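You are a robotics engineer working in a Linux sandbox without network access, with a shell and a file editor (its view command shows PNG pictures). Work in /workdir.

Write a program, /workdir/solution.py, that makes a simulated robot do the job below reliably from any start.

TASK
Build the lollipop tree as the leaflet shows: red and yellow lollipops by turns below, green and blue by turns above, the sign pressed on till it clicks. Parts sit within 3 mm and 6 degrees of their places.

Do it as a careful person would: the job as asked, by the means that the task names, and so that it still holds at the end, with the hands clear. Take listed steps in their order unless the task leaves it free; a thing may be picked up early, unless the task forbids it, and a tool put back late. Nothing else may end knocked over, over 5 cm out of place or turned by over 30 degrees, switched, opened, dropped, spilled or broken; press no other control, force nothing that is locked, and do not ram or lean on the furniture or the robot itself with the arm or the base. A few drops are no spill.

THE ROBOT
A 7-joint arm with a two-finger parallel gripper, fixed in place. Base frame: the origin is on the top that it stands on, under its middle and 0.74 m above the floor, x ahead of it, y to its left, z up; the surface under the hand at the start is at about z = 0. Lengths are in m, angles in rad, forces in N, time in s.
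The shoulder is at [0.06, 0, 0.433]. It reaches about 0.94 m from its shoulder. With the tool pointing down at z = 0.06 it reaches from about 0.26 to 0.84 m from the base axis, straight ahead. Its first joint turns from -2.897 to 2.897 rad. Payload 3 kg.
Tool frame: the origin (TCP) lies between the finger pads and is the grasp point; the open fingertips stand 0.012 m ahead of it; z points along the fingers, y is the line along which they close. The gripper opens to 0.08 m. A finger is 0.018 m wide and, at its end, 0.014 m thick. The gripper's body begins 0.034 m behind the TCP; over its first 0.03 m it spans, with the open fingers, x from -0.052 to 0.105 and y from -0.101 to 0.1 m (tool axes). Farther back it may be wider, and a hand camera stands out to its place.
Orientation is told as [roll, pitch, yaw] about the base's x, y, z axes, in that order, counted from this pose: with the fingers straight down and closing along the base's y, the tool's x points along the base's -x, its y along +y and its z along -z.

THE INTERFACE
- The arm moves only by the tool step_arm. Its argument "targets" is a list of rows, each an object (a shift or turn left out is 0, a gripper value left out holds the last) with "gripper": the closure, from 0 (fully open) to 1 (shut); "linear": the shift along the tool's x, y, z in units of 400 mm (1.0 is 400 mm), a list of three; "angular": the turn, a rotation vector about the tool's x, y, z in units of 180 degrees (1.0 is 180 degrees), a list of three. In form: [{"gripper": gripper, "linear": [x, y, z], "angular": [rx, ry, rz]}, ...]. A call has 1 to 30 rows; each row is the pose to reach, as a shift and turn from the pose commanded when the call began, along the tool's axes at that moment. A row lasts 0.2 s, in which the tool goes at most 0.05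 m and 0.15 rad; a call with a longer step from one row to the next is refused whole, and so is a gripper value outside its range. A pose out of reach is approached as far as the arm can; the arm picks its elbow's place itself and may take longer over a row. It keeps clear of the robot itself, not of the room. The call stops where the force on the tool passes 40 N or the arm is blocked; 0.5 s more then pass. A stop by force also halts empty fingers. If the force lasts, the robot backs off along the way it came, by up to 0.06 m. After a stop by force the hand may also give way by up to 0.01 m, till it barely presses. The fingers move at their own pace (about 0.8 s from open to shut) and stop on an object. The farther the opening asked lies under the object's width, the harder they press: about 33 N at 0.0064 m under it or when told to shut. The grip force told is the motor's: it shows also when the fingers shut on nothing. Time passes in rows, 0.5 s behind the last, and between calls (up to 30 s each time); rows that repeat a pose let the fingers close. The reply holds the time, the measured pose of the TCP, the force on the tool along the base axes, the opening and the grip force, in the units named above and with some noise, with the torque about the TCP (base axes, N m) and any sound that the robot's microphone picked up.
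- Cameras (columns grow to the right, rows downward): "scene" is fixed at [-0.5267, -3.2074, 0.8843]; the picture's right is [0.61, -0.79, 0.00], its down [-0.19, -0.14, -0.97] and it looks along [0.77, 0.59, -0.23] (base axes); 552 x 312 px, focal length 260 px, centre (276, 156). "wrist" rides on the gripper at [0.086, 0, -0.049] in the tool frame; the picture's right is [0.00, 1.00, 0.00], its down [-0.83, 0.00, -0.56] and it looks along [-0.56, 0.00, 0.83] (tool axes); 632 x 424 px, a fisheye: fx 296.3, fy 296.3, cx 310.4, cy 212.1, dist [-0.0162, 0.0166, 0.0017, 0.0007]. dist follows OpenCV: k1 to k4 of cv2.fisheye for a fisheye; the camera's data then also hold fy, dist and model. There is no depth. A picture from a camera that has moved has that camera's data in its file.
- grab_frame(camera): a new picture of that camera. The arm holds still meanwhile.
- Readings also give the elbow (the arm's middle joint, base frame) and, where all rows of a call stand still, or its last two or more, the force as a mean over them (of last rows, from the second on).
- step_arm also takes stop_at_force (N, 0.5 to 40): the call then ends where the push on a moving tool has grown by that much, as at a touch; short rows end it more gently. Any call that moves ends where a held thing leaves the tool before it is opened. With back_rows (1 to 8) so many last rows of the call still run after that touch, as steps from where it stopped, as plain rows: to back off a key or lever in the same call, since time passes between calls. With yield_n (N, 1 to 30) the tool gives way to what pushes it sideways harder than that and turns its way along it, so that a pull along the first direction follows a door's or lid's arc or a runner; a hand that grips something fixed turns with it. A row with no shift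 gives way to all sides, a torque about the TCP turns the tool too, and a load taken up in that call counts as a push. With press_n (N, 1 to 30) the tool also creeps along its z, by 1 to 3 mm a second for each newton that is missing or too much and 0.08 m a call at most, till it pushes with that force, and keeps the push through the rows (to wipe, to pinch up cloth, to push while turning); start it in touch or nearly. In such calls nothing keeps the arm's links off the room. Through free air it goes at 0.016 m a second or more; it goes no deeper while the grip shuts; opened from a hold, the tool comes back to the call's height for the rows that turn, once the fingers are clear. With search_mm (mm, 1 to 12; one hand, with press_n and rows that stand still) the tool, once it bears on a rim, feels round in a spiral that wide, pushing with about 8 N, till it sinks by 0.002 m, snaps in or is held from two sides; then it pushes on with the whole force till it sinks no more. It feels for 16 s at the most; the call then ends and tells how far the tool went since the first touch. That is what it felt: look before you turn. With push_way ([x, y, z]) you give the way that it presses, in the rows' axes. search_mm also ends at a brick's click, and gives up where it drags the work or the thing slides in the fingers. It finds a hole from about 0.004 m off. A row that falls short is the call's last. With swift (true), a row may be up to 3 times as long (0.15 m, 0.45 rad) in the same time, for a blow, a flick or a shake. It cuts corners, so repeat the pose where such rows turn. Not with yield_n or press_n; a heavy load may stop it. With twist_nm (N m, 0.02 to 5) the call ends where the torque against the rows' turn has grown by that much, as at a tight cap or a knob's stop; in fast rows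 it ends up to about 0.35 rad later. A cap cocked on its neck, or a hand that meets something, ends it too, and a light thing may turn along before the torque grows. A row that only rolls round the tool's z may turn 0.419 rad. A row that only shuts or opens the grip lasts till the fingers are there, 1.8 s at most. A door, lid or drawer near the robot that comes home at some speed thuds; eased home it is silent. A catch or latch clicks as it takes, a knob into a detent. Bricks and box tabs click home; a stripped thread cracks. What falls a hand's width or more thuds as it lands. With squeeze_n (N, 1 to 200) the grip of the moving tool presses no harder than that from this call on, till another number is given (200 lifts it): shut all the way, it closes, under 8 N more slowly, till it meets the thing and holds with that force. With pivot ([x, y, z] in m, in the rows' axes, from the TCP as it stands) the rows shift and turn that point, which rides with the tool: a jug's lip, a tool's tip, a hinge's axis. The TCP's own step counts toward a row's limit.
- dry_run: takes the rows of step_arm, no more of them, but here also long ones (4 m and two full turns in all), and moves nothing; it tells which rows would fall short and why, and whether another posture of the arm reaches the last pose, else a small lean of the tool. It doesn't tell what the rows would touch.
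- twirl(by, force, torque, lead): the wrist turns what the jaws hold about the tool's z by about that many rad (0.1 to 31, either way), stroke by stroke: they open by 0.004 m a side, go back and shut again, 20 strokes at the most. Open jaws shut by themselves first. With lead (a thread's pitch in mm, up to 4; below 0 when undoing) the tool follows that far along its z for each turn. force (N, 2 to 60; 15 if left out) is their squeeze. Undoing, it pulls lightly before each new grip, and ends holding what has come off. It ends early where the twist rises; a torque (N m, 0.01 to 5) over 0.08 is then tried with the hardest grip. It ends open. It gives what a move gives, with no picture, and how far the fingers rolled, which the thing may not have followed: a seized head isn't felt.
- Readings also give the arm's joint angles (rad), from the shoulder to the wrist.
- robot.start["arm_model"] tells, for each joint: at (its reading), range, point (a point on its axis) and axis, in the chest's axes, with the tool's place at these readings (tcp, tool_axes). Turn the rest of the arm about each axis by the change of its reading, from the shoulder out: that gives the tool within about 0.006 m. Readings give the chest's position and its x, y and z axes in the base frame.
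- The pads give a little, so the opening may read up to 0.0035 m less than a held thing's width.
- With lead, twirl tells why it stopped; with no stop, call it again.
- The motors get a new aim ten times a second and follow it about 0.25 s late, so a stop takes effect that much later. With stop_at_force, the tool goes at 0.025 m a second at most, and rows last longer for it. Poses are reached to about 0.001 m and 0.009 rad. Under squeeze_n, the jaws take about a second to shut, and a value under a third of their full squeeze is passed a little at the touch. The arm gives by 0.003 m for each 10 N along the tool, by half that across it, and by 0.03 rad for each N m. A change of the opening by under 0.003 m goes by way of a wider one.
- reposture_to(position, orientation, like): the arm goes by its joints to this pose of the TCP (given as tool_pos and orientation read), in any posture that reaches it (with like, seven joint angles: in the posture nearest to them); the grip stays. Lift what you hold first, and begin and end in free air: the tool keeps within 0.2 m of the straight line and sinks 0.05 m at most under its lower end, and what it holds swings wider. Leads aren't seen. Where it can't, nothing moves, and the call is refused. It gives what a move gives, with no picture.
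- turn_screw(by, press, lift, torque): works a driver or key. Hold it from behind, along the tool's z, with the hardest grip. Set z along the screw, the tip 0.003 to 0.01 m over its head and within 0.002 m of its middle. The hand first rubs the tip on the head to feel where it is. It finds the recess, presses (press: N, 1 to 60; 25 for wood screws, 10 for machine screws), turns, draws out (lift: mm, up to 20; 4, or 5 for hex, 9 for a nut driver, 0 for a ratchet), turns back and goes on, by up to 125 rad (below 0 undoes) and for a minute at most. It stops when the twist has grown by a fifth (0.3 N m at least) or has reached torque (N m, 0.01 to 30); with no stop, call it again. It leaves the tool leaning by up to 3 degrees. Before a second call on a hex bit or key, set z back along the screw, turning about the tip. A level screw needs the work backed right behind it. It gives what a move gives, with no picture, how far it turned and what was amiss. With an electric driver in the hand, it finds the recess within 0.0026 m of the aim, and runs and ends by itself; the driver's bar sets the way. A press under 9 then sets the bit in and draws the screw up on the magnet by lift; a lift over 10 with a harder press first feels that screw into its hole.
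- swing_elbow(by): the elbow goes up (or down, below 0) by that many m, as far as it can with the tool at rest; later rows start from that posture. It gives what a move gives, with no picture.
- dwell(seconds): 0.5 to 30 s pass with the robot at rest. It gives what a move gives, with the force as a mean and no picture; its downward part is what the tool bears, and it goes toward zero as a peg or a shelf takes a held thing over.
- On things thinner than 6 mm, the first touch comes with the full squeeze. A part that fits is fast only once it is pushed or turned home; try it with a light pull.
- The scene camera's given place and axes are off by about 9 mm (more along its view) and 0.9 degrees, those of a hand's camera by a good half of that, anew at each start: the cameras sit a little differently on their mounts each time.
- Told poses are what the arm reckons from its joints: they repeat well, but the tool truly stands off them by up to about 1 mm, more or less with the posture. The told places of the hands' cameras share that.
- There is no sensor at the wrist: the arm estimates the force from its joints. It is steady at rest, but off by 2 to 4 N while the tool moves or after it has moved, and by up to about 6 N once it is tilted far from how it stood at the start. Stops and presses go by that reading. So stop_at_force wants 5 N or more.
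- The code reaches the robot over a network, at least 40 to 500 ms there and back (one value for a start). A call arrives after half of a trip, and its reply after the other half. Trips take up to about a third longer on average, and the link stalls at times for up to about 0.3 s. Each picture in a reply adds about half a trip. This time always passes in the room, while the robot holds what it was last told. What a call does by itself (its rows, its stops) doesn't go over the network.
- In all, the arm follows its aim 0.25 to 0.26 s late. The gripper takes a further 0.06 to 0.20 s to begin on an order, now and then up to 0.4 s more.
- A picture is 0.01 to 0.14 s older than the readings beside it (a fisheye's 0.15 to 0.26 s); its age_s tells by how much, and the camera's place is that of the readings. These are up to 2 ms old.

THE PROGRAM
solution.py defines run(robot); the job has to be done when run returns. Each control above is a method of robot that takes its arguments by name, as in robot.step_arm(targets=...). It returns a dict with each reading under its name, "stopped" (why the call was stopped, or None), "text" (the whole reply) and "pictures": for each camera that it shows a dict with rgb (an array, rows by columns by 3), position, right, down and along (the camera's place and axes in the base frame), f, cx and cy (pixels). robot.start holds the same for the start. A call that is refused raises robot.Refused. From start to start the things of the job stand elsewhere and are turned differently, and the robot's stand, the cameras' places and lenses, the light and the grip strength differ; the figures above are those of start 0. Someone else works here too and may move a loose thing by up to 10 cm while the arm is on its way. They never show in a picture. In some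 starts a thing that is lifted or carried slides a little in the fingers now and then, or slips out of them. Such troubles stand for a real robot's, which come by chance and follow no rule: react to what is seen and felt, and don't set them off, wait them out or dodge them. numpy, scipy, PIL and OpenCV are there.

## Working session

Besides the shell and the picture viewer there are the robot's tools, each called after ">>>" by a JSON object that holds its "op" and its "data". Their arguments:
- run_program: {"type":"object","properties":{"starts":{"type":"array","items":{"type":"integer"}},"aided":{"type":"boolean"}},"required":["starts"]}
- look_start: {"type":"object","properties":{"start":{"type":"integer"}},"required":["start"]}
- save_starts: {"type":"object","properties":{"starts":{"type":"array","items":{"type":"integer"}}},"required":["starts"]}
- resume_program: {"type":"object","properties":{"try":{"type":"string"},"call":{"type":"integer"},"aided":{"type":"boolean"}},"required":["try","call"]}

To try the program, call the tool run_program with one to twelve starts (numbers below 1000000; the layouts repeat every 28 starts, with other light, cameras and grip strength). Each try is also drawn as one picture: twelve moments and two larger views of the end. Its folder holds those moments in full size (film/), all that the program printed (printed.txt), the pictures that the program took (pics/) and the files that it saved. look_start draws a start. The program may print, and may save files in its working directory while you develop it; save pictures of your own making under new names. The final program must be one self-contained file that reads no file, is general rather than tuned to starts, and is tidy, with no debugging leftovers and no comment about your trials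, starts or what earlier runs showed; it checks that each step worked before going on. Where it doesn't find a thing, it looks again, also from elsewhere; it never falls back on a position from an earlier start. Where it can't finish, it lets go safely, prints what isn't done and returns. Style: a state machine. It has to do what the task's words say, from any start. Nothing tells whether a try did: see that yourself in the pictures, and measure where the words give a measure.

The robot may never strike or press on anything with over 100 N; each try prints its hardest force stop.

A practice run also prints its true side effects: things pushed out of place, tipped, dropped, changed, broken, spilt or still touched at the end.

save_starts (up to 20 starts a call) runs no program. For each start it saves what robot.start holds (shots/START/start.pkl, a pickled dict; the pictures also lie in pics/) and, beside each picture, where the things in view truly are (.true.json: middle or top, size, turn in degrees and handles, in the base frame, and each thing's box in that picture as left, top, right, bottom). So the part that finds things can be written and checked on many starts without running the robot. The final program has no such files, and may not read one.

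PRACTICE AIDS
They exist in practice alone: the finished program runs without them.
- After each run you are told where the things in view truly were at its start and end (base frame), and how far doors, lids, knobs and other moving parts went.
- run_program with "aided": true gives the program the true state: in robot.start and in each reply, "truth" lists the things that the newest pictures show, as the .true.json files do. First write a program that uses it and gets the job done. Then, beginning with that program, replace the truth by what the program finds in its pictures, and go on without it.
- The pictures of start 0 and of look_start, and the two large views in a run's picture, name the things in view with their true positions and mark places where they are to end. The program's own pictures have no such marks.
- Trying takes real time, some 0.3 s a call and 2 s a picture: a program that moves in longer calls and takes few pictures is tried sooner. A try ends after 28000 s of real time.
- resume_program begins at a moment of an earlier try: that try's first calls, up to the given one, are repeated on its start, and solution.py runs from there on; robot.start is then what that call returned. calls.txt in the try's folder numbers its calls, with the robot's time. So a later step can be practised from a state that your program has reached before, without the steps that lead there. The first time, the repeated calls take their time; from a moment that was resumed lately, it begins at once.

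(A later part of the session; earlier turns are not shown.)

```bash
cd /workdir && cat src/35_fit.py src/40_find.py
```

```text
# ---------------------------------------------------------------- fitting outlines

LEVEL = np.array([0.02, 0.02, 2e-5, 2e-4, 2e-4, 0.3])
STANDING = np.array([0.01, 0.01, 0.0004, 0.01, 0.01, 0.2])
ANYHOW = np.array([0.008, 0.008, 0.008, 0.04, 0.2, 0.2])
ON_POLE = np.array([0.005, 0.005, 0.0004, 0.03, 0.03, 0.1])
IN_HAND = np.array([0.0005, 0.0005, 0.0005, 0.04, 0.04, 0.1])
SLIDES = np.arange(-0.0045, 0.028, 0.0015)
PIVOTS = np.arange(-8, 9) * 0.08
SWINGS = turn([(0.014 * roll, 0.014 * pitch, 0) for roll in range(-20, 21) for pitch in range(-57, 58)])
MOUNT_SPREAD = np.array([0.006] * 3 + [0.012] * 3)
LEAST_EDGE = 5.0


def match(view, part, reach, others=()):
    """Outline points of the part, their normals in the picture, their trust, how much of the outline
    each stands for, and the offsets and strengths of the edges found near them."""
    eye = view.pose.p
    spacing = 2.5 * norm(eye - part.middle()) / view.focal[0]
    points, tangents, outward, contrast, trust = part.shape.outline(part.pose.inverse()(eye), spacing)
    points = part.pose(points)
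    seen = view.shows(points, others)
    points, tangents, outward = points[seen], tangents[seen] @ part.pose.R.T, outward[seen] @ part.pose.R.T
    if not len(points):
        return (points, np.zeros((0, 2))) + (np.zeros(0),) * 4
    pixels = view.project(points)
    along = view.project(points + spacing / 25 * tangents) - pixels
    normals = unit(along)[:, ::-1] * [1, -1]
    normals *= np.sign(np.sum((view.project(points + 1e-4 * outward) - pixels) * normals, 1))[:, None]
    return (points, normals, trust[seen], 10 * norm(along)) + view.edges(pixels, normals, contrast[seen], reach)


def support(part, views, others=(), within=1.2):
    """The share of the part's visible outline that lies on edges, and the length of that outline."""
    found = [match(view, part, 1.5 * within, others)[3:] for view in views]
    lengths, offsets, strengths = (np.concatenate(column) for column in zip(*found))
    merit = (np.abs(offsets) < within) * np.clip(strengths / LEAST_EDGE - 0.5, 0, 1)
    return merit @ lengths / max(lengths.sum(), 1), lengths.sum()


def fit(parts, views, spread=LEVEL, reaches=(6, 4, 2, 2), others=(), calibrate=False):
    """Moves the parts until their outlines lie on the edges in the views. `spread` tells how far
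    each may shift and turn along its own axes. With calibrate, the camera's seat is solved too."""
    rig, count = views[0].rig, len(parts)
    priors = [part.pose for part in parts]
    firmness = np.concatenate([np.tile(spread, count), MOUNT_SPREAD if calibrate else np.full(6, 1e-9)]) ** -2.0
    for reach in reaches:
        rows, offsets, weights = [], [], []
        for k, part in enumerate(parts):
            for view in views:
                points, normals, trust, _, offset, strength = match(view, part, reach, others)
                pixels, eye = view.project(points), view.pose
                slope = np.stack([np.sum((view.project(points + 1e-5 * way) - pixels) * normals, 1) / 1e-5
                                  for way in np.eye(3)], 1)
                row = np.zeros((len(points), 6 * count + 6))
                for column, frame, sign in ((6 * k, part.pose, 1), (6 * count, eye, -1)):
                    row[:, column:column + 3] = sign * slope @ frame.R
                    row[:, column + 3:column + 6] = sign * np.cross(points - frame.p, slope) @ frame.R
                rows.append(row)
                offsets.append(offset)
                weights.append(trust * np.clip(strength / LEAST_EDGE - 0.7, 0, 2) / 2)
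        rows, offsets, weights = np.vstack(rows), np.concatenate(offsets), np.concatenate(weights)
        moves = [prior.inverse() @ part.pose for prior, part in zip(priors, parts)]
        strayed = np.concatenate([np.append(move.p, turn_of(move.R)) for move in moves] + [rig.error * calibrate])
        step = np.zeros(len(firmness))
        for scale in np.geomspace(reach, max(reach / 5, 0.4), 6):
            weighted = rows.T * (weights / (1 + ((offsets - rows @ step) / scale) ** 2) ** 1.5)
            step = np.linalg.solve(weighted @ rows + np.diag(firmness), weighted @ offsets - firmness * strayed)
        for k, part in enumerate(parts):
            part.pose = part.pose.nudged(step[6 * k:6 * k + 6])
        if calibrate:
            rig.error = rig.error + step[-6:]


def paint_samples(part, views, others=(), mark=None):
    """For each sight of a point of the part's core, or of this mark, whether it shows the right paint."""
    paint, points = mark or (part.shape.paint, part.shape.core)
    points, samples = part.pose(points), []
    for view in views:
        shown = view.shows(points, others)
        if mark:
            shown &= ~part.shape.covers(mark[1], part.pose.inverse()(view.pose.p))
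        samples.append(view.sample(view.mask(paint), view.project(points))[shown])
    return np.concatenate(samples)


def painted(part, views, others=()):
    samples = paint_samples(part, views, others)
    return samples.sum() / max(len(samples), 1)


def likeness(part, views, others=(), within=1.2):
    """From 0 to 1: how well outline and colour bear out that the part is there. A white mark, which is
    lost in a shadow, does not count."""
    share, tried = support(part, views, others, within)
    samples = [paint_samples(part, views, others, mark) for mark in part.shape.marks if mark[0] != 'white']
    samples += [paint_samples(part, views, others)] * (part.shape.paint != 'white')
    return share * min(tried / 20, 1) * min([seen.mean() for seen in samples if len(seen)] + [0.4]) / 0.4


def evidence(part, views, others=(), within=1.2):
    """Ranks poses of one part: the more of its outline is borne out, and the less isn't, the better."""
    return (likeness(part, views, others, within) - 0.35) * support(part, views, others, within)[1]


def best_fit(shape, poses, views, others=(), spread=LEVEL, reaches=(8, 5, 3, 2), within=2.0):
    """The part fitted from the most promising of these poses, and its likeness."""
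    parts = [Part(shape, pose) for pose in poses]
    for part in parts:
        fit([part], views, spread, reaches[:2], others)
    best = parts[0] if len(parts) == 1 else max(parts, key=lambda part: evidence(part, views, others, 1.5 * within))
    fit([best], views, spread, reaches[2:], others)
    return best, likeness(best, views, others, within)


def apart(one, other):
    """How far two measures of a part differ at its lower end."""
    end = one.shape.box[0, 0] * UP
    return norm(one.pose(end) - other.pose(end))


def print_stays(before, after, head):
    """Whether the white print on the head of a held lollipop is where it was in the earlier picture."""
    x, y = np.rint(before.of_load().project(head)).astype(int)
    whiteness = [cv2.GaussianBlur(view.rgb.min(2) / (view.rgb.max(2) + 20), (0, 0), 1) for view in (before, after)]
    then, now = (image - cv2.GaussianBlur(image, (0, 0), 3) for image in whiteness)
    scores = cv2.matchTemplate(now[y - 42:y + 42, x - 36:x + 36], then[y - 32:y + 32, x - 28:x + 28],
                               cv2.TM_CCOEFF_NORMED).max(1)
    return scores.max() > 0.5 and abs(scores.argmax() - 10) <= 2


def has_moved(load, before, after):
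    """Whether the load sits otherwise in the fingers than it did in the earlier picture."""
    if load.shape.head is not load.shape:
        return not print_stays(before, after, load.pose.p)
    found, score = best_fit(load.shape, [load.pose], [after.of_load()], spread=IN_HAND)
    return score < 0.6 or apart(found, load) > 0.002


def along_streak(lollipop, view):
    """A held lollipop's pose, swung about its head so that the stick lies on the pale streak in the
    picture and ends with it; and how clearly that streak and its end stand out, from 0 to 1."""
    rgb = cv2.GaussianBlur(view.rgb, (0, 0), 0.7) * view.rig.gains.astype(np.float32)
    paleness = np.clip((rgb.min(2) / (rgb.max(2) + 1) - 0.64) / 0.2, 0, 1)
    eye, ways = view.pose.p, -SWINGS @ lollipop.axis
    shaft = lollipop.p + np.linspace(0.036, STICK_REACH, 14)[:, None, None] * ways
    bare = unit(shaft - eye) @ unit(lollipop.p - eye) < np.cos(0.18)
    rays = unit(shaft[-1] - eye)
    beside = unit(np.cross(rays, ways))
    onward = np.cross(beside, rays)
    ends = shaft[-1] + onward * STICK_RADIUS * np.abs(np.sum(rays * ways, 1, keepdims=True))
    steps = np.array([0.0004, 0.0008, 0.0014, 0.002, 0.003])[:, None, None] * onward
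    on, left, right, within, beyond = (view.sample(paleness, view.project(points)) for points in (
        shaft, shaft - 0.003 * beside, shaft + 0.003 * beside, ends - steps, ends + steps))
    streak = np.sum((on - (left + right) / 2) * bare, 0) / np.maximum(bare.sum(0), 8)
    end = np.mean(within - beyond, 0)
    best = np.argmax(streak + 0.5 * end)
    return Pose(SWINGS[best] @ lollipop.R, lollipop.p), min(streak[best], end[best])


def gauged(load, view, moved):
    """The load as the picture shows it in the fingers, or None if it isn't clearly seen. If it has moved,
    it may have slid down, and turned about the line along which they close."""
    views, shape = [view.of_load()], load.shape
    slides = [load.pose.shifted(-slide * view.tool.R[2] * [1, 0, 1]) for slide in (SLIDES if moved else [0])]
    head, _ = best_fit(shape.head, slides, views, spread=IN_HAND * [1, 1, 1, 0.01, 0.01, 0.01])
    if shape.head is shape:
        hinge = Pose(p=np.clip(head.middle(), -0.007, 0.007))
        poses = [hinge @ Pose(turn([0, pivot, 0])) @ hinge.inverse() @ head.pose for pivot in (PIVOTS if moved else [0])]
        found, score = best_fit(shape, poses, views, spread=IN_HAND)
        return found if score > 0.6 else None
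    pose, clearness = along_streak(head.pose, views[0])
    return Part(shape, pose) if clearness > 0.4 else None


def borne_out(found, measures):
    """The measure if one of the others agrees with it, else None. Those of a stick scatter more and are averaged."""
    tolerance, share = (0.0015, 0.0) if found.shape.head is found.shape else (0.0028, 0.4)
    for other in measures:
        if apart(found, other) < tolerance:
            return Part(found.shape, found.pose.towards(other.pose, share))
    return None
# ---------------------------------------------------------------- finding things

CELL = 0.004
HEAD_IN_BLOCK = 0.089
TABLE_DEPTH = 0.71
FALLEN_HEIGHTS = (0.006, 0.016, 0.028, 0.044, 0.064, 0.09, 0.115)
NO_BEADS = np.zeros((0, 4))


def disc_kernel(inner, outer):
    steps = np.arange(-np.ceil(outer / CELL), np.ceil(outer / CELL) + 1) * CELL
    radius = np.hypot(*np.meshgrid(steps, steps))
    kernel = ((radius >= inner) & (radius <= outer)).astype(np.float32)
    return kernel / kernel.sum()


def paint_share(paint, points, views, sightings=None):
    """For each point, the share of the views that see the paint there."""
    sightings = sightings or [view.sight(points) for view in views]
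    seen = sum(view.sample(view.mask(paint), pixels) * shown for view, (pixels, shown) in zip(views, sightings))
    count = sum(shown.astype(np.float32) for _, shown in sightings)
    return seen / np.maximum(count, min(len(views), 2))


class Chart:
    """A plan of the area about a centre, onto which the views are laid at a chosen height."""

    def __init__(self, views, centre, reach, table=None):
        self.views, self.layers = views, {}
        self.grid = np.mgrid[-reach:reach:CELL, -reach:reach:CELL, 0:1][..., 0].transpose(1, 2, 0) + centre * FLAT
        self.on_table = True
        if table:
            self.depth, self.side = np.moveaxis(table.inverse()(self.grid)[..., :2], -1, 0)
            self.on_table = ((cv2.filter2D(self.share('table', 0.0), -1, disc_kernel(0, 0.12)) > 0.12)
                             & (self.depth > -0.01) & (self.depth < TABLE_DEPTH))

    def share(self, paint, z):
        if z not in self.layers:
            self.layers[z] = [view.sight(self.grid + z * UP) for view in self.views]
        return paint_share(paint, self.grid, self.views, self.layers[z])

    def patch(self, paint, z, radius):
        """For each cell, how clearly a round patch of the paint lies about it at this height."""
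        share = self.share(paint, z)
        return np.maximum(cv2.filter2D(share, -1, disc_kernel(0, 0.9 * radius))
                          - cv2.filter2D(share, -1, disc_kernel(radius + 0.006, radius + 0.018)), 0)

    def peaks(self, score, apart, least, most):
        peak = (score >= ndimage.maximum_filter(score, 2 * int(apart / CELL) + 1)) & (score > least) & self.on_table
        return self.grid[peak][np.argsort(-score[peak])[:most]]

    def at(self, layer, points):
        cells = np.rint((points[..., :2] - self.grid[0, 0, :2]) / CELL).astype(int)
        return np.pad(layer, 1)[tuple(np.moveaxis(np.clip(cells + 1, 0, np.add(layer.shape, 1)), -1, 0))]


def standing_places(shape, chart, base=0.0):
    """Places where the part may stand as it was laid out; for a tier, at the height `base`."""
    if shape is FOOT:
        return chart.peaks(chart.patch('teal', 0.015, shape.size), 0.07, 0.3, 3)
    if shape in (LARGE_TIER, SMALL_TIER):
        return chart.peaks(chart.patch('white', base + 0.008, shape.size), 0.04, 0.15, 2) + base * UP
    if shape is SPACER:
        return chart.peaks(chart.patch('teal', BOARD_TOP + 0.024, shape.size), 0.012, 0.1, 6) + BOARD_TOP * UP
    if shape is SIGN:
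        sleeve = 0.1 + chart.patch('teal', BOARD_TOP + 0.01, 0.01)
        return chart.peaks(sleeve * chart.patch('pink', BOARD_TOP + SIGN_MIDDLE, shape.size), 0.02, 0.01, 3) + BOARD_TOP * UP
    return chart.peaks(chart.patch(shape.paint, HEAD_IN_BLOCK, shape.size), 0.014, 0.15, 6) + HEAD_IN_BLOCK * UP


def fallen_places(shape, chart):
    """Places where the middle of the part may be, if it has come down anyhow."""
    scores = np.array([chart.patch(shape.paint, z, shape.size) for z in FALLEN_HEIGHTS])
    places = chart.peaks(scores.max(0), 0.02, 0.12, 10)
    return places + np.take(FALLEN_HEIGHTS, np.argmax([chart.at(score, places) for score in scores], 0))[:, None] * UP


def fallen_poses(shape, middle, views):
    """The poses about this middle that best agree with the part's marks."""
    centred = Pose(p=-shape.core.mean(0))
    if not shape.marks:
        return [upright(middle, yaw) @ centred for yaw in shape.spins()]
    best = []
    for tilt in (0.0, 0.4, 0.7, 0.95, 1.2, 1.41, 1.65, 1.9):
        poses = [upright(middle, yaw) @ Pose(turn([tilt, 0, 0])) @ centred for yaw in np.arange(72) * np.pi / 36]
        if Part(shape, poses[0]).bottom() > -0.01:
            shares = np.prod([0.3 + paint_share(paint, np.array([pose(points) for pose in poses]), views).mean(1)
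                              for paint, points in shape.marks], 0)
            best += [poses[shares.argmax()]] if tilt else poses[:36:6]
    return best


def holder_under(shape, parts):
    """The holder in which most of these parts stand, or None if they are too few to tell."""
    places, best, most = np.array([part.pose.p * FLAT for part in parts]), None, 0.6 * len(shape.core)
    for p, q in itertools.combinations(places, 2):
        for a, b in itertools.permutations(shape.core, 2):
            if abs(norm(q - p) - norm(b - a)) < 0.006:
                pose = upright((p + q) / 2, bearing(q - p) - bearing(b - a)) @ Pose(p=-(a + b) / 2)
                filled = np.sum(np.exp(-(norm(pose(shape.core)[:, None] - places).min(1) / 0.008) ** 2))
                if filled > most:
                    best, most = Part(shape, pose), filled
    return best


def table_gains(views, foot):
    """Colour gains that make the table round the foot look like TABLE_RGB."""
    points = foot.pose(ring(0.1, 0, 72))
    colours = np.vstack([view.sample(view.rgb, view.project(points))[view.shows(points)] for view in views])
    return TABLE_RGB / np.median(colours, 0)


def leaflet_points(across, up):
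    """Points of the leaflet's sheet about the middle of its lower edge; across runs -1..1, up 0..1."""
    across, up = np.meshgrid(across, up)
    return np.stack([0.21 * across, 0.11 * up, 0.26 * up], -1).reshape(-1, 3)


def leaflet_beads(chart):
    """Spheres that cover the leaflet on its stand."""
    rows = (-0.08, 0.08, 0.3, 0.5, 0.75)
    across = np.array([-1.25, -1.1, -0.9, -0.7, -0.45, -0.15, 0.15, 0.45, 0.7, 0.9, 1.1, 1.25])
    white = [chart.share('white', 0.26 * up) for up in rows]
    middles = chart.grid[::3, ::3][white[2][::3, ::3] > 0.5]
    best, sheet = 0.0, None
    for yaw in np.arange(0, 2 * np.pi, np.pi / 45) if len(middles) else ():
        frame = upright(-turn(UP * yaw) @ (leaflet_points(0, rows[2])[0] * [1, 1, 0]), yaw)
        score = sum(chart.at(layer, middles[:, None] + frame(leaflet_points(across, up)))
                    @ np.where((np.abs(across) < 1) & (up > 0), 1.0, -1.5) for layer, up in zip(white, rows))
        if score.max() > best:
            best, sheet = score.max(), frame.shifted(middles[score.argmax()])
    if best < 12:
        return NO_BEADS
    centres = sheet(leaflet_points(np.linspace(-1, 1, 22), np.linspace(0, 1, 15)) + [0, 0.008, -0.004])
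    return np.column_stack([centres, np.full(len(centres), 0.026)])


def carton_beads(chart, foot):
    """Spheres that cover what is teal and bulky, other than the foot."""
    bulky = (cv2.filter2D(chart.share('teal', 0.05), -1, disc_kernel(0, 0.04)) > 0.3) & chart.on_table
    places = chart.grid[::4, ::4][bulky[::4, ::4]]
    places = places[norm((places - foot) * FLAT) > 0.12]
    return np.vstack([np.column_stack([places + z * UP, np.full(len(places), 0.025)]) for z in (0.04, 0.08)])


def table_frame(chart, foot):
    """A frame on the table's front edge, next to the foot, with its x pointing across the table."""
    table, best, frame = chart.share('table', 0.0), -np.inf, None
    backs, sides = np.arange(0.06, 0.4, CELL), np.linspace(-0.55, 0.55, 45)
    for yaw in np.arange(0, 2 * np.pi, np.pi / 180):
        lines = foot * FLAT - backs[:, None, None] * heading(yaw) + sides[:, None] * heading(yaw + np.pi / 2)
        profile = chart.at(table, lines).mean(1)
        drops = profile[:-4] - profile[4:]
        if drops.max() > best:
            best, frame = drops.max(), upright(foot * FLAT - backs[drops.argmax() + 2] * heading(yaw), yaw)
    return frame


def free_spots(chart, beads):
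    """Places on the table with nothing near them, well apart, the most open ones first."""
    bare = cv2.filter2D(chart.share('table', 0.0), -1, disc_kernel(0, 0.11))
    bare = (bare * (chart.depth > 0.12) * (chart.depth < TABLE_DEPTH - 0.2) * (np.abs(chart.side) < 0.4))[::8, ::8]
    places, bare = chart.grid[::8, ::8][bare > 0.7], bare[bare > 0.7]
    room = np.min(norm((places[:, None] - beads[:, :3]) * FLAT) - beads[:, 3], 1)
    merit = np.minimum(room, 0.13) + 0.3 * bare - 0.3 * np.maximum(np.abs(norm(places) - 0.55) - 0.08, 0)
    spots = []
    for place in places[np.argsort(-merit)]:
        spots += [place] * all(norm(place - spot) > 0.06 for spot in spots)
    return spots[:8]
```

```bash
cd /workdir && cat src/26_kit.py src/45_tree.py; cat t_rep.py exp_drop.py
```

```text
# ---------------------------------------------------------------- the kit

POLE_TOP = 0.185
SOCKET_LEAN = np.radians(20)
SOCKET_DEPTH = 0.022
HEAD_GIRTH = np.array([16.0, 16.0, 15.9, 16.2, 16.9, 16.4, 16.1, 16.2, 16.2]) / 1000
STICK_RADIUS = 0.0023
STICK_REACH = 0.084
SIGN_MIDDLE = 0.050
BOARD_TOP = 0.012
TEAL = PAINTS['teal'].contrast
TEAL_TINT = TEAL * [0, 0, 0, 2, 2, 2, 0]
PALER = PAINTS['white'].contrast * [0.4, 0.4, 0.4, 2, 2, 2, 0] + 0.5 * ANY_CONTRAST


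def ring(radius, z, count=12):
    return radius * spokes(UP, count) + z * UP


def along_axis(low, high, count=8):
    return np.linspace(low, high, count)[:, None] * UP


def tier_shape(name, radius, socket_radius, count):
    solids = [Drum(0.0046 * UP, 0.0052 * UP, radius, WHITER), Drum(0 * UP, 0.004 * UP, 0.013, None),
              Drum(0.005 * UP, 0.034 * UP, 0.0138, WHITER)]
    holes, mouths = [Hole(0.034 * UP, UP, 0.0051)], []
    for k in range(count):
        spoke = upright((0, 0, 0), 2 * np.pi * k / count)
        mouth = spoke @ Pose(turn([0, SOCKET_LEAN, 0]), (socket_radius, 0, 0.0278))
        solids.append(Drum(mouth([0, 0, -0.023]), mouth.p, 0.0063, WHITER))
        holes.append(Hole(mouth([0, 0, -0.0016]), mouth.axis, 0.0027))
        mouths.append(mouth)
    shape = Shape(name, 'white', solids, holes, ring(0.62 * radius, 0.005), radius, period=2 * np.pi / count)
    shape.mouths = mouths
    return shape


def lollipop_shape(paint):
    solids = [Ball(HEAD_GIRTH, PAINTS[paint].contrast), Drum(-0.019 * UP, -0.011 * UP, 0.0105, None),
              Drum(-0.031 * UP, -0.019 * UP, 0.006, None), Drum(-STICK_REACH * UP, -0.03 * UP, STICK_RADIUS, PALER)]
    core = np.vstack([ring(0.008, 0.002), ring(0.004, -0.006, 4)])
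    marks = [(paint, along_axis(-0.029, -0.021, 4)), ('white', along_axis(-0.08, -0.035))]
    shape = Shape(paint + ' lollipop', paint, solids, core=core, size=0.014, marks=marks)
    shape.head = Shape(paint + ' head', paint, solids[:2], core=core)
    return shape


def holder_shape(name, half_length, half_width, height, places, peg=0.0):
    """A slab with places for parts to stand, made up of rods that fill it and thin ones along its upper edges."""
    radius, places = height / 2, np.array([(x, y, 0) for x, y in places])
    rods = [np.array([[-1], [1]]) * [half_length - radius / 2, 0, 0] + [0, y, radius]
            for y in np.linspace(radius - half_width, half_width - radius, int(2 * half_width / radius) - 2)]
    corners = np.array([[1, 1, 1], [-1, 1, 1], [-1, -1, 1], [1, -1, 1]]) * [half_length, half_width, height]
    corners -= 0.003 * np.sign(corners)
    solids = ([Drum(*ends, radius, None) for ends in rods]
              + [Drum(*ends, 0.003, None) for ends in zip(corners, np.roll(corners, 1, 0))]
              + [Drum(place + height * UP, place + (height + peg) * UP, 0.005, None) for place in places if peg])
    return Shape(name, None, solids, core=places)


FOOT = Shape('foot', 'teal', [Drum(0.008 * UP, 0.0136 * UP, 0.0723, TEAL_TINT), Drum(0.015 * UP, 0.04 * UP, 0.013, None),
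                              Drum(0.04 * UP, POLE_TOP * UP, 0.005, None)], core=ring(0.055, 0.017), size=0.07)
POLE_END = Shape('pole end', None, [Drum(0 * UP, 0.022 * UP, 0.005, ANY_CONTRAST)], core=along_axis(0, 0.022))
LARGE_TIER = tier_shape('large tier', 0.068, 0.0631, 8)
SMALL_TIER = tier_shape('small tier', 0.046, 0.0422, 4)
SPACER = Shape('spacer', 'teal', [Drum(0 * UP, 0.044 * UP, 0.0108, TEAL)], [Hole(0.044 * UP, UP, 0.0058)],
               along_axis(0.006, 0.038), 0.011, [('teal', along_axis(0.002, 0.042))])
SIGN = Shape('sign', 'pink', [Drum(0 * UP, 0.021 * UP, 0.0093, TEAL),
                              Drum([0, -0.004, SIGN_MIDDLE], np.array([0, 0.004, SIGN_MIDDLE]), 0.028, ANY_CONTRAST)],
             core=SIGN_MIDDLE * UP + 0.02 * spokes(np.array([0.0, 1.0, 0.0]), 12), size=0.02,
             marks=[('teal', along_axis(0.003, 0.018))], period=np.pi)
BLOCK = holder_shape('block', 0.072, 0.048, 0.03, itertools.product((-0.048, 0, 0.048), (-0.024, 0.024)))
BOARD = holder_shape('peg board', 0.07, 0.03, BOARD_TOP, ((-0.035, 0), (0.035, 0)), peg=0.014)
LOLLIPOPS = {paint: lollipop_shape(paint) for paint in ('red', 'yellow', 'green', 'blue')}


class Part:
    """A shape in a pose. It is astray if it no longer stands as it was laid out."""

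    def __init__(self, shape, pose, astray=False):
        self.shape, self.pose, self.astray = shape, pose, astray

    def middle(self):
        return self.pose(self.shape.core.mean(0))

    def bottom(self):
        return min(solid.bottom(self.pose) for solid in self.shape.solids)

    def stands(self):
        return self.pose.axis[2] > 0.75

    def beads(self):
        return np.column_stack([self.pose(self.shape.beads[:, :3]), self.shape.beads[:, 3]])

    def hides(self, points, eye):
        back = self.pose.inverse()
        return self.shape.crossed(back(points), unit(back(eye) - back(points)), 0.0015)
# ---------------------------------------------------------------- the tree

SEATS = {LARGE_TIER: 0.040, SPACER: 0.074, SMALL_TIER: 0.118, SIGN: 0.169}
TIER_PAINTS = {LARGE_TIER: ('red', 'yellow'), SMALL_TIER: ('green', 'blue')}


class Tree:
    """The foot, the parts on its pole from the bottom up, and the paint in each filled socket.
    A socket is a tier's shape and an index."""

    def __init__(self, foot):
        self.stack, self.filled = [foot], {}

    def part(self, shape):
        return next(part for part in self.stack if part.shape is shape)

    @property
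    def guide(self):
        """The uppermost wide part, by which the pole is located."""
        return [part for part in self.stack if part.shape not in (SPACER, SIGN)][-1]

    def unstacked(self):
        return list(SEATS)[len(self.stack) - 1:]

    def seat(self, shape, yaw=0.0):
        return upright(self.guide.pose.p * FLAT + SEATS.get(shape, 0.0) * UP, yaw)

    def lollipop_seat(self, tier, index, level=False):
        pose = self.part(tier).pose
        pose = upright(pose.p * FLAT + SEATS[tier] * UP, pose.yaw) if level else pose
        return pose @ tier.mouths[index] @ Pose(p=(0, 0, STICK_REACH - SOCKET_DEPTH))

    def lollipop(self, socket, paint):
        return Part(LOLLIPOPS[paint], self.lollipop_seat(*socket))

    def parts(self, but=None):
        lollipops = [self.lollipop(*entry) for entry in self.filled.items()]
        return [part for part in self.stack if part is not but] + lollipops

    def bearing_from_sign(self, socket):
        return bearing(self.lollipop_seat(*socket, level=True).axis) - self.part(SIGN).pose.yaw

    def paint_for(self, socket):
        """By turns, and as the leaflet shows from above: reds and greens in line with the sign."""
        tier, index = socket
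        first, second = TIER_PAINTS[tier]
        for (other_tier, other), paint in self.filled.items():
            if other_tier is tier:
                return first if (paint == first) == ((index - other) % 2 == 0) else second
        return first if abs(wrap(self.bearing_from_sign(socket), 2 * tier.period)) < tier.period / 2 else second

    def twist(self, socket):
        """How far the socket's tier, which turns freely, has to be turned to stand as in the leaflet."""
        tier = socket[0]
        due = TIER_PAINTS[tier].index(self.paint_for(socket)) * tier.period
        return wrap(due - self.bearing_from_sign(socket), 2 * tier.period)

    def wanted(self):
        """What may go on next, in the leaflet's order: shapes, each with its socket if it has one.
        Sockets on the robot's side, which leave the arm the least choice, come first."""
        for shape in self.unstacked():
            return [(shape, None)]
        for tier in TIER_PAINTS:
            sockets = [(tier, index) for index in range(len(tier.mouths)) if (tier, index) not in self.filled]
            if sockets:
                sockets.sort(key=lambda socket: norm(self.lollipop_seat(*socket).p))
                return [(LOLLIPOPS[self.paint_for(socket)], socket) for socket in sockets]
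        return []

    def lacking(self):
        """How many parts of each shape are not on the tree yet."""
        counts = {shape: 1 for shape in self.unstacked()}
        for tier, paints in TIER_PAINTS.items():
            for paint in paints:
                counts[LOLLIPOPS[paint]] = len(tier.mouths) // 2 - list(self.filled.values()).count(paint)
        return {shape: count for shape, count in counts.items() if count > 0}

    def measure(self, shape, yaw, views, others):
        """The part of this shape as the views show it at its seat, and its likeness."""
        spread = ON_POLE if shape in TIER_PAINTS else LEVEL
        found, score = best_fit(shape, [self.seat(shape, yaw)], views, others, spread)
        if score < 0.8 and shape.period:
            spun = best_fit(shape, [self.seat(shape, yaw + spin) for spin in shape.spins()], views, others, spread)
            return spun if spun[1] > score + 0.1 else (found, score)
        return found, score

    def shift_to(self, part, pose):
        """Gives one of its parts a new pose and takes the rest along."""
        shift = (pose.p - part.pose.p) * FLAT
        for other in self.stack:
            other.pose = other.pose.shifted(shift)
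        part.pose = pose

    def track(self, part, views):
        """Measures one of its parts anew. Tells whether it is as expected, or None if it is hidden."""
        others = self.parts(but=part)
        if len(paint_samples(part, views, others)) < 2 or support(part, views, others)[1] < 40:
            return None
        found, score = self.measure(part.shape, part.pose.yaw, views, others)
        if score < 0.5:
            return False
        self.shift_to(part, found.pose)
        heads = [other for other in self.parts() if other.shape.paint in TIER_PAINTS.get(part.shape, ())]
        samples = [sample for head in heads for sample in paint_samples(head, views, self.stack)]
        return len(samples) < 12 or bool(np.mean(samples) > 0.3)

    def take_on(self, shape, yaw, views):
        """Adds the shape to the stack if the views show it at its seat, and tells so."""
        found, score = self.measure(shape, yaw, views, self.stack[1:])
        if score < 0.5 or norm(found.pose.p - self.seat(shape).p) > 0.005:
            return False
        self.stack.append(Part(shape, self.seat(shape, found.pose.yaw)))
        return True

    def fill(self, socket, paint, views):
        """Notes the lollipop in the socket if the views show it there, and tells so."""
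        if painted(self.lollipop(socket, paint), views, self.stack) > 0.45:
            self.filled[socket] = paint
        return self.filled.get(socket) == paint

    def locate(self, chart, clicked):
        """Finds the tree on the chart and reads anew what is on it; tells whether it was found."""
        views = chart.views
        for shape in self.unstacked()[:1]:
            if shape is not SIGN or clicked:
                self.take_on(shape, 0.0, views)
        guide = self.guide
        places = [guide.pose.p, *standing_places(guide.shape, chart, SEATS.get(guide.shape, 0.0))]
        poses = [upright(place, guide.pose.yaw + spin) for place in places for spin in guide.shape.spins()]
        found, score = best_fit(guide.shape, poses, views)
        if score < 0.4:
            return False
        self.shift_to(guide, found.pose)
        self.filled = {}
        for part in self.stack[:0:-1]:
            if part.shape.period:
                others = self.parts(but=part)
                part.pose = self.seat(part.shape, self.measure(part.shape, part.pose.yaw, views, others)[0].pose.yaw)
            for paint in TIER_PAINTS.get(part.shape, ()):
                for index in range(len(part.shape.mouths)):
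                    self.fill((part.shape, index), paint, views)
        return True
from snap import *
import re
def truth_at(R,a,b):
    T={}
    for n in range(a,min(b+1,len(R.calls))):
        r=R.calls[n][2]
        if isinstance(r,dict) and R.calls[n][0]=='grab_frame':
            for t in r.get('truth',[]): T[(t['name'],tuple(np.round(t['centre'],2)))]=t
    return list(T.values())
def odd(T):
    out=[]
    for t in T:
        z=t['centre'][2]; nm=t['name']
        if nm=='large lollipop':
            if (abs(z-.055)<.002 and t['tilt']<8) or (min(abs(z-.094),abs(z-.172))<.004 and 14<t['tilt']<27): continue
        elif nm in('large tier','small tier','spacer tube','swirl sign'):
            if t['tilt']<4 and min(abs(z-x) for x in {'large tier':(.017,.057),'small tier':(.017,.135),'spacer tube':(.034,.096),'swirl sign':(.051,.208)}[nm])<.003: continue
        else: continue
        out.append(f"{nm.split()[-1 if 'lol' in nm or 'sign' in nm else 0]}{[round(x*1000) for x in t['centre']]}t{t['tilt']:.0f}")
    return out
if __name__=='__main__':
    R=Run(sys.argv[1]); lo=int(sys.argv[2]) if len(sys.argv)>2 else 0; hi=int(sys.argv[3]) if len(sys.argv)>3 else 1e9
    S=snaps(R); n=0; sv=0; st=''; line=''
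    for l in open(R.dir+'/log.txt'):
        m=re.match(r'\[(\d+)\] t=(\d+) (\w+)',l)
        if m:
            prev=st; n=int(m[1]); st=m[3]
            if st=='survey': sv=n
            if not lo<=n<=hi: continue
            if prev=='take_stock':
                b=job_of([s for s in S if s[0]==n and s[1]==st][-1][2]).bench
                print(f'[{n}] stock',len(b.loose),[f'{p.shape.name[:3]}{np.round(p.pose.p*1000).astype(int).tolist()}t{np.degrees(np.arccos(p.pose.axis[2])):.0f}' for p in b.loose if p.astray],'TRUE',odd(truth_at(R,sv,n)))
            if st in('lay_down','replan','roll','finish'): print(f'[{n}]',st)
            if prev=='check' and st=='choose': print(f'[{n}] ok')
        elif lo<=n<=hi:
            if 'DROP' in l or 'SETBACK' in l: print(f'[{n}] {st}',l.strip()[:110])
            if l.startswith('   route') and st=='choose': print(f'[{n}]',re.sub(r' \[[-\d. ]+\] [\d.]+s','',l.strip())[6:150])


# ================= FAULT INJECTION
import random as _rnd
_P_STACK, _P_LOLLY = 0.25, 0.6
_g0, _mv0, _hop0 = Job.grasp, Arm.move, Arm.hop
_S = {'n': -1}
def _grasp(self):
    first = not self.part.astray and self.socket is not ASIDE
    p = _P_STACK if self.part.shape in SEATS else _P_LOLLY
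    _S['n'] = _rnd.choice([0, 1, 1, 1, 2, 2, 2, 3, 3, 4, 5]) if first and _rnd.random() < p else -1
    return _g0(self)
def _due(arm):
    if not arm.load or arm.gap < 0.002: return False
    _S['n'] -= 1
    return _S['n'] == -1
def _drop(arm, poses):
    back = arm.pose.inverse(); g = float(1 - (arm.gap + 0.012) / FULL_GAP)
    _log('   DROP', arm.load.shape.name, _f(arm.pose.p), len(poses))
    rows = [{'linear': (m.p / 0.4).tolist(), 'angular': (turn_of(m.R) / np.pi).tolist()} for m in (back @ p for p in poses)] or [{}]
    rows[min(1, len(rows) - 1)]['gripper'] = g
    if not arm.call(arm.robot.step_arm, targets=rows + rows[-1:] * 2) and 'held' not in arm.stopped: arm.call(arm.robot.step_arm, targets=[{'gripper': g}])
    arm.call(arm.robot.step_arm, targets=[{'gripper': 1.0}])
    arm.stopped = 'the held thing left the tool'
    return False
def _move(arm, *poses, **k):
    if k.get('step', 1) < 0.005 or not poses or not _due(arm): return _mv0(arm, *poses, **k)
    _mv0(arm, arm.pose.towards(poses[0], _rnd.uniform(0.3, 1)))
    return _drop(arm, [])
def _hop(arm, start, end, splits=3):
    if splits < 3 or not _due(arm): return _hop0(arm, start, end, splits)
    f = _rnd.uniform(0.1, 0.8)
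    _hop0(arm, start, start + f * (end - start), 2)
    P = arm.kinematics.poses(np.linspace(start + f * (end - start), end, 60)); out = [P[0]]
    for a, b in zip(P, P[1:]):
        d, an = out[-1].gap_to(b)
        if d > 0.044 or an > 0.13: out.append(a)
    return _drop(arm, [p.shifted(arm.pose.p - P[0].p) for p in out[1:5]])
Job.grasp, Arm.move, Arm.hop = _grasp, _move, _hop
```

```bash
cd /workdir && cat src/25_shapes.py src/30_camera.py; cat snap.py rec.py
```

```text
# ---------------------------------------------------------------- shapes

TABLE_RGB = np.array([150.0, 125.0, 95.0])


def linear(rgb):
    return (np.asarray(rgb, np.float32) / 255) ** 2.2


def tint(light):
    """Colour without brightness, which shadows leave alone."""
    return light / (light.sum(-1, keepdims=True) + 0.01)


class Paint:
    """A colour as it looks once the table has been balanced to TABLE_RGB. Its contrast is the
    change at an edge against the table: three numbers for the light, three for the tint, and
    one for how much a change of any other kind counts."""

    def __init__(self, rgb, hue, saturation, least_value):
        light, table = linear(rgb), linear(TABLE_RGB)
        self.contrast = np.hstack([0.6 * unit(light - table), 0.5 * unit(tint(light) - tint(table)), 0])
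        self.hue, self.saturation, self.least_value = hue, saturation, least_value

    def covers(self, hsv):
        low, high = self.hue
        return (((hsv[..., 0] - low) % 360 <= high - low) & (hsv[..., 2] >= self.least_value)
                & (hsv[..., 1] >= self.saturation[0]) & (hsv[..., 1] <= self.saturation[1]))


PAINTS = {
    'table': Paint(TABLE_RGB, (24, 46), (0.25, 0.5), 50),
    'white': Paint((190, 178, 165), (0, 360), (0.0, 0.25), 120),
    'teal': Paint((45, 115, 112), (145, 200), (0.2, 1.0), 30),
    'pink': Paint((190, 50, 95), (320, 378), (0.25, 1.0), 60),
    'red': Paint((185, 45, 45), (348, 373), (0.5, 1.0), 60),
    'yellow': Paint((220, 170, 45), (36, 56), (0.6, 1.0), 100),
    'green': Paint((70, 135, 55), (80, 135), (0.35, 1.0), 45),
    'blue': Paint((60, 95, 160), (205, 240), (0.35, 1.0), 50),
}
WHITER = np.array([0.42, 0.53, 0.74, 0, 0, 0, 0.5])
DARKER = np.array([-0.58, -0.58, -0.58, 0, 0, 0, 0])
ANY_CONTRAST = np.array([0, 0, 0, 0, 0, 0, 1.0])


def spokes(axis, count):
    """Evenly spread unit vectors at right angles to the axis."""
    first = unit(np.cross(axis, np.eye(3)[np.argmin(np.abs(axis))]))
    angles = np.arange(count)[:, None] * 2 * np.pi / count
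    return np.cos(angles) * first + np.sin(angles) * np.cross(axis, first)


def count_round(radius, spacing):
    return int(np.clip(2 * np.pi * radius / spacing, 8, 160))


class Drum:
    """A solid cylinder. Its outline is sought by `contrast`; with None it only hides things."""

    trust = 1.0

    def __init__(self, start, end, radius, contrast):
        self.start, self.radius, self.contrast = np.array(start, float), radius, contrast
        self.axis, self.length = unit(end - self.start), norm(end - self.start)

    def outline(self, eye, spacing):
        """Points of the silhouette, with their tangents and outward directions."""
        out = spokes(self.axis, count_round(self.radius, spacing))
        pieces = []
        for height, side in ((0.0, -1), (self.length, 1)):
            rim = self.start + height * self.axis + self.radius * out
            edge = ((eye - rim) @ self.axis * side > 0) != (np.sum((eye - rim) * out, 1) > 0)
            pieces.append((rim[edge], np.cross(self.axis, out[edge]), out[edge] + side * self.axis))
        across = eye - self.start - self.axis * ((eye - self.start) @ self.axis)
        share = self.radius / max(norm(across), 1e-9)
        heights = np.arange(spacing / 2, self.length, spacing)[:, None]
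        for side in (-1, 1) if share < 1 else ():
            out = unit(across) * share + side * np.cross(self.axis, unit(across)) * np.sqrt(1 - share ** 2)
            same = np.ones_like(heights)
            pieces.append((self.start + self.radius * out + heights * self.axis, same * self.axis, same * out))
        return [np.concatenate(column) for column in zip(*pieces)]

    def crossed(self, points, ways, pad):
        """Which rays from the points meet the drum, grown by pad."""
        height, rise = (points - self.start) @ self.axis, ways @ self.axis + 1e-12
        off, drift = points - self.start - height[:, None] * self.axis, ways - rise[:, None] * self.axis
        a, b = np.sum(drift * drift, 1) + 1e-12, np.sum(off * drift, 1)
        square = b * b - a * (np.sum(off * off, 1) - (self.radius + pad) ** 2)
        root = np.sqrt(np.maximum(square, 0))
        ends = np.sort([(-pad - height) / rise, (self.length + pad - height) / rise], 0)
        enter, leave = np.maximum((-b - root) / a, ends[0]), np.minimum((root - b) / a, ends[1])
        return (square > 0) & (leave > np.maximum(enter, 0))

    def bottom(self, pose):
        rise = pose.R[2] @ self.axis
        return pose(self.start)[2] + min(rise * self.length, 0) - self.radius * np.sqrt(max(1 - rise ** 2, 0))

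    def beads(self):
        """Spheres (x, y, z, radius) that stand for the drum in clearance checks."""
        if self.length > 1.5 * self.radius:
            size = min(self.radius, self.length / 2)
            heights = np.linspace(size / 2, self.length - size / 2, int(self.length / size / 1.2) + 1)
            centres, size = self.start + heights[:, None] * self.axis, self.radius
        else:
            size = max(self.length / 2, 0.003)
            radii = np.arange(self.radius - size, 0, -0.016)
            centres = np.vstack([r * spokes(self.axis, count_round(r, 0.008 if r == radii[0] else 0.016))
                                 for r in radii]) + self.start + self.axis * self.length / 2
        return np.column_stack([centres, np.full(len(centres), size)])


class Ball:
    """A nearly round body about the origin. `girth` lists how far it reaches out in directions
    that run evenly from straight down to straight up. Being wrapped, it is not quite true."""

    trust = 0.15

    def __init__(self, girth, contrast):
        self.centre, self.girth, self.contrast = np.zeros(3), np.array(girth), contrast
        self.radius = self.girth[len(girth) // 2]

    def outline(self, eye, spacing):
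        way, share = unit(eye), min(self.radius / norm(eye), 1)
        out = spokes(way, count_round(self.radius, spacing))
        normals = share * way + np.sqrt(1 - share ** 2) * out
        reach = np.interp(np.arcsin(normals[:, 2]), np.linspace(-np.pi / 2, np.pi / 2, len(self.girth)), self.girth)
        return reach[:, None] * normals, np.cross(way, out), out

    def crossed(self, points, ways, pad):
        ahead = np.maximum(np.sum((self.centre - points) * ways, 1), 0)
        return norm(points + ahead[:, None] * ways - self.centre) < self.girth.min() + pad

    def bottom(self, pose):
        return pose.p[2] - self.girth.min()

    def beads(self):
        return np.array([[*self.centre, self.radius]])


class Hole:
    """The dark mouth of a bore, seen only from near its axis."""

    contrast, trust = DARKER, 1.0

    def __init__(self, centre, axis, radius):
        self.centre, self.axis, self.radius = np.array(centre, float), axis, radius

    def outline(self, eye, spacing):
        facing = unit(eye - self.centre) @ self.axis > 0.7
        out = spokes(self.axis, count_round(self.radius, spacing / 2))[:None if facing else 0]
        return self.centre + self.radius * out, np.cross(self.axis, out), out


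class Shape:
    """A part's solids and holes in its own frame, whose z runs up along the part. The core points
    show its paint, over a patch of about the radius `size`. The marks are more paints, each with its
    points, which tell how the part lies. It looks the same again after a turn by `period`. A long
    part has a shape of its own for its head, by which it is held."""

    def __init__(self, name, paint, solids, holes=(), core=(), size=0.0, marks=(), period=0.0):
        self.name, self.paint, self.solids, self.holes = name, paint, solids, list(holes)
        self.core, self.size, self.marks, self.period = np.array(core, float), size, marks, period
        self.head = self
        self.beads = np.vstack([solid.beads() for solid in solids])
        centres, radii = self.beads[:, :3], self.beads[:, 3:]
        self.box = np.array([[np.min(centres - radii, 0), np.max(centres + radii, 0)]])

    def spins(self):
        """Turns about its axis from which a fit reaches any other."""
        return np.arange(-self.period / 2, self.period / 2 - 0.01, np.pi / 16) if self.period else [0.0]

    def crossed(self, points, ways, pad):
        return np.any([solid.crossed(points, ways, pad) for solid in self.solids], 0)

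    def covers(self, points, eye):
        """Which of its points are hidden by a solid that they do not lie in."""
        ways = unit(eye - points)
        return np.any([solid.crossed(points, ways, 0.0015) & ~solid.crossed(points, -ways, 0.0)
                       for solid in self.solids], 0)

    def outline(self, eye, spacing):
        """The visible edges from this eye: points, tangents, outward directions, contrasts, trust."""
        drawn = [item for item in self.solids + self.holes if item.contrast is not None]
        pieces = [item.outline(eye, spacing) for item in drawn]
        points, tangents, outward = (np.concatenate(column) for column in zip(*pieces))
        owner = np.repeat(np.arange(len(drawn)), [len(piece[0]) for piece in pieces])
        contrast = np.array([item.contrast for item in drawn])[owner]
        trust = np.array([item.trust for item in drawn])[owner]
        hole = np.array([isinstance(item, Hole) for item in drawn])[owner]
        ways = unit(eye - points)
        seen = ~self.crossed(points + 0.004 * hole[:, None] * ways, ways, -0.0002)
        for solid in self.solids:
            if solid.contrast is not None:
                alike = (contrast == solid.contrast).all(1) & (owner != drawn.index(solid)) & ~hole
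                seen &= ~(alike & solid.crossed(points, -ways, 0.0007))
        return points[seen], tangents[seen], outward[seen], contrast[seen], trust[seen]
# ---------------------------------------------------------------- camera

def told_pose(picture):
    u, _, vt = np.linalg.svd(np.array([picture['right'], picture['down'], picture['along']]).T)
    return Pose(u @ vt, picture['position'])


class Rig:
    """What is known about the wrist camera: its told seat on the tool, how far it truly sits
    off that (a twist), and the gains that balance the table to TABLE_RGB."""

    def __init__(self, seat):
        self.seat, self.error, self.gains = seat, np.zeros(6), None


class View:
    """A picture of the wrist camera, taken with the fingers `gap` apart. The load is what they
    hold, as a part in the tool's frame."""

    def __init__(self, picture, rig, gap, load=None):
        self.rgb = np.asarray(picture['rgb'], np.float32)
        self.light = linear(self.rgb)
        self.told, self.rig = told_pose(picture), rig
        self.focal = np.array([picture['f'], picture.get('fy', picture['f'])])
        self.centre = np.array([picture['cx'], picture['cy']])
        self.dist = np.append(np.array(picture.get('dist', np.zeros(4)))[::-1], 1)
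        self.size = np.array(self.rgb.shape[1::-1])
        self.hand = np.concatenate([finger_boxes(gap), PALM_BOX])
        self.load, self.masks = load, {}

    def of_load(self):
        """The same picture in the tool's frame, for measuring the load."""
        view = copy.copy(self)
        view.told, view.load = self.rig.seat, None
        return view

    @property
    def pose(self):
        return self.told.nudged(self.rig.error)

    @property
    def tool(self):
        return self.told @ self.rig.seat.inverse()

    def project(self, points):
        local = self.pose.inverse()(points)
        radius = np.maximum(norm(local[..., :2]), 1e-9)
        theta = np.minimum(np.arctan2(radius, local[..., 2]), 1.6)
        bent = theta * np.polyval(self.dist, theta * theta)
        return local[..., :2] * (bent / radius)[..., None] * self.focal + self.centre

    def sight(self, points):
        """The points' pixels, and which of them lie within the picture, clear of the hand and its load."""
        pixels = self.project(points).astype(np.float32)
        shown = (np.all((pixels > 3) & (pixels < self.size - 4), -1)
                 & (norm((pixels - self.centre) / self.focal) < 1.03))
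        doubtful = shown & (pixels[..., 1] > self.centre[1])
        into_tool = self.tool.inverse()
        shown[doubtful] = ~boxes_between(self.hand, into_tool(self.pose.p), into_tool(points[doubtful]), 0.001)
        if self.load:
            shown[shown] = ~self.load.hides(into_tool(points[shown]), into_tool(self.pose.p))
        return pixels, shown

    def shows(self, points, others=()):
        """Which points are in sight and not hidden by the other parts."""
        shown = self.sight(points)[1]
        for other in others:
            if shown.any():
                shown &= ~other.hides(points, self.pose.p)
        return shown

    def sample(self, image, pixels):
        flat = np.asarray(pixels, np.float32).reshape(-1, 2)
        block = np.resize(flat, (len(flat) // 1024 + 1, 1024, 2))
        values = cv2.remap(image, block, None, cv2.INTER_LINEAR, borderMode=cv2.BORDER_REPLICATE)
        return values.reshape((-1,) + image.shape[2:])[:len(flat)].reshape(pixels.shape[:-1] + image.shape[2:])

    def mask(self, paint):
        """1 where the picture has this paint, else 0."""
        if self.rig.gains is None:
            return PAINTS[paint].covers(cv2.cvtColor(self.rgb, cv2.COLOR_RGB2HSV)).astype(np.float32)
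        if paint not in self.masks:
            balanced = cv2.GaussianBlur(self.rgb, (0, 0), 0.8) * self.rig.gains.astype(np.float32)
            self.masks[paint] = PAINTS[paint].covers(cv2.cvtColor(balanced, cv2.COLOR_RGB2HSV)).astype(np.float32)
        return self.masks[paint]

    def edges(self, pixels, normals, contrast, reach):
        """Offsets along the normals to the nearest fitting edges, and how strong these are."""
        steps = np.arange(-reach - 2, reach + 2.01, 0.5)
        line = pixels[:, None] + steps[:, None] * normals[:, None]
        beside = (normals[:, ::-1] * [1, -1])[:, None]
        profile = sum(self.sample(self.light, line + k * beside) for k in (-1, 0, 1)) / 3
        level = ndimage.uniform_filter1d(profile.mean(2), 17, axis=1, mode='nearest')[..., None] + 0.004
        drop = -ndimage.gaussian_filter1d(np.concatenate([profile, tint(profile)], 2), 1.4, 1, 1, mode='nearest')
        drop = np.concatenate([drop[..., :3] * 232 / level ** 0.55, drop[..., 3:] * 600], 2)
        strength = np.maximum(np.sum(drop * contrast[:, None, :6], 2), contrast[:, 6:] * norm(drop[..., :3]))
        peak = (strength[:, 1:-1] >= strength[:, :-2]) & (strength[:, 1:-1] >= strength[:, 2:])
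        merit = peak * (np.minimum(strength, 40) * np.exp(-0.5 * (steps / reach) ** 2))[:, 1:-1]
        row, best = np.arange(len(pixels)), merit.argmax(1) + 1
        before, at, after = (strength[row, best + k] for k in (-1, 0, 1))
        shift = np.clip(0.25 * (before - after) / np.minimum(before - 2 * at + after, -1e-9), -0.5, 0.5)
        return steps[best] + shift, at * (merit.max(1) > 0)
from rec import *
import io,core
SHX=dict(SH,block=BLOCK); SHX["peg board"]=BOARD
def snaps(R):
    out=[]
    with open(R.dir+'/states.pkl','rb') as f:
        while True:
            try: out.append(pickle.load(f))
            except Exception: return out
def job_of(b):
    job=Job.__new__(Job); u=pickle.Unpickler(io.BytesIO(b))
    u.persistent_load=lambda k:{'shape':lambda:SHX[k[1]],'robot':lambda:None,'grip':lambda:sum([*GRIPS.values(),*LYING_GRIPS.values(),*ASIDE_GRIPS.values(),*ROLL_GRIPS.values()],[])[k[1]],'none':lambda:None,'rgb':lambda:np.frombuffer(k[1],np.uint8).reshape(k[2]).astype(np.float32),'class':lambda:getattr(core,k[1]),'job':lambda:job}[k[0]]()
    job.__dict__.update(u.load()); return job
def job_at(R,n,name=None): return job_of([s for s in snaps(R) if s[0]==n and name in (None,s[1])][0][2])
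from dev import *
import sys
np.set_printoptions(precision=2,suppress=True,linewidth=200)
SH={s.name:s for s in [FOOT,LARGE_TIER,SMALL_TIER,SPACER,SIGN,*LOLLIPOPS.values()]}
def rundir(r): return (glob.glob('runs/'+r.replace('s','_start') if '_' not in r else 'runs/'+r) or sorted(glob.glob(f'runs/{r}*')))[-1]
class Run:
    def __init__(s,r):
        s.dir=rundir(r); s.calls=[]
        with open(s.dir+'/rec.pkl','rb') as f:
            while True:
                try: s.calls.append(pickle.load(f))
                except Exception: break
        if len(s.calls)>1 and s.calls[1][0]=='resumed':
            r,n=s.calls[1][2]; old=Run(r); s.calls=old.calls[:n+1]+s.calls[2:]; s.old=[f for f in old.fits if f[0]<=n]
        try: s.fits=getattr(s,'old',[])+pickle.load(open(s.dir+'/fits.pkl','rb'))
        except Exception: s.fits=[]
    def state(s,n):
        while not isinstance(s.calls[n][2],dict) or 'finger_gap' not in s.calls[n][2]: n-=1
        return s.calls[n][2]
    def looks(s): return [n for n,c in enumerate(s.calls) if c[0]=='grab_frame']
    def view(s,n):
        f=min(s.fits,key=lambda f:abs(f[0]-n)); rig=Rig(Pose(f[9],f[10])); rig.error,rig.gains=f[7],f[8]
        return View(s.calls[n][2]['pictures']['wrist'],rig,s.state(n)['finger_gap'])
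    def parts(s,n,prior=False): return [Part(SH[f[1].rstrip('*')],(s.view(n).tool if f[1][-1]=='*' else Pose())@Pose(*(f[4:6] if prior else f[2:4]))) for f in s.fits if f[0]==n and f[1].rstrip('*') in SH]
if __name__=='__main__':
    import os
    if os.path.exists('tmp/m1.png'): os.remove('tmp/m1.png')
    R=Run(sys.argv[1]); cols=int(sys.argv[2]); sc=float(sys.argv[3]); box=list(map(int,sys.argv[4].split(','))) if ',' in sys.argv[4] else None; ims=[]
    for a in sys.argv[5:]:
        n=min(R.looks(),key=lambda k:abs(k-int(a.rstrip('r')))); v=R.view(n); P=[] if a.endswith('r') else R.parts(n)
        im=draw(v,P[-1:] if len({p.shape for p in P})==1 else P,sc=sc)
        if box: x,y,w,h=[int(b*sc) for b in box]; im=np.ascontiguousarray(im[y:y+h,x:x+w])
        cv2.putText(im,a,(4,14),0,0.5,(0,255,255),1); ims.append(im)
    show.grid(ims,cols)
```

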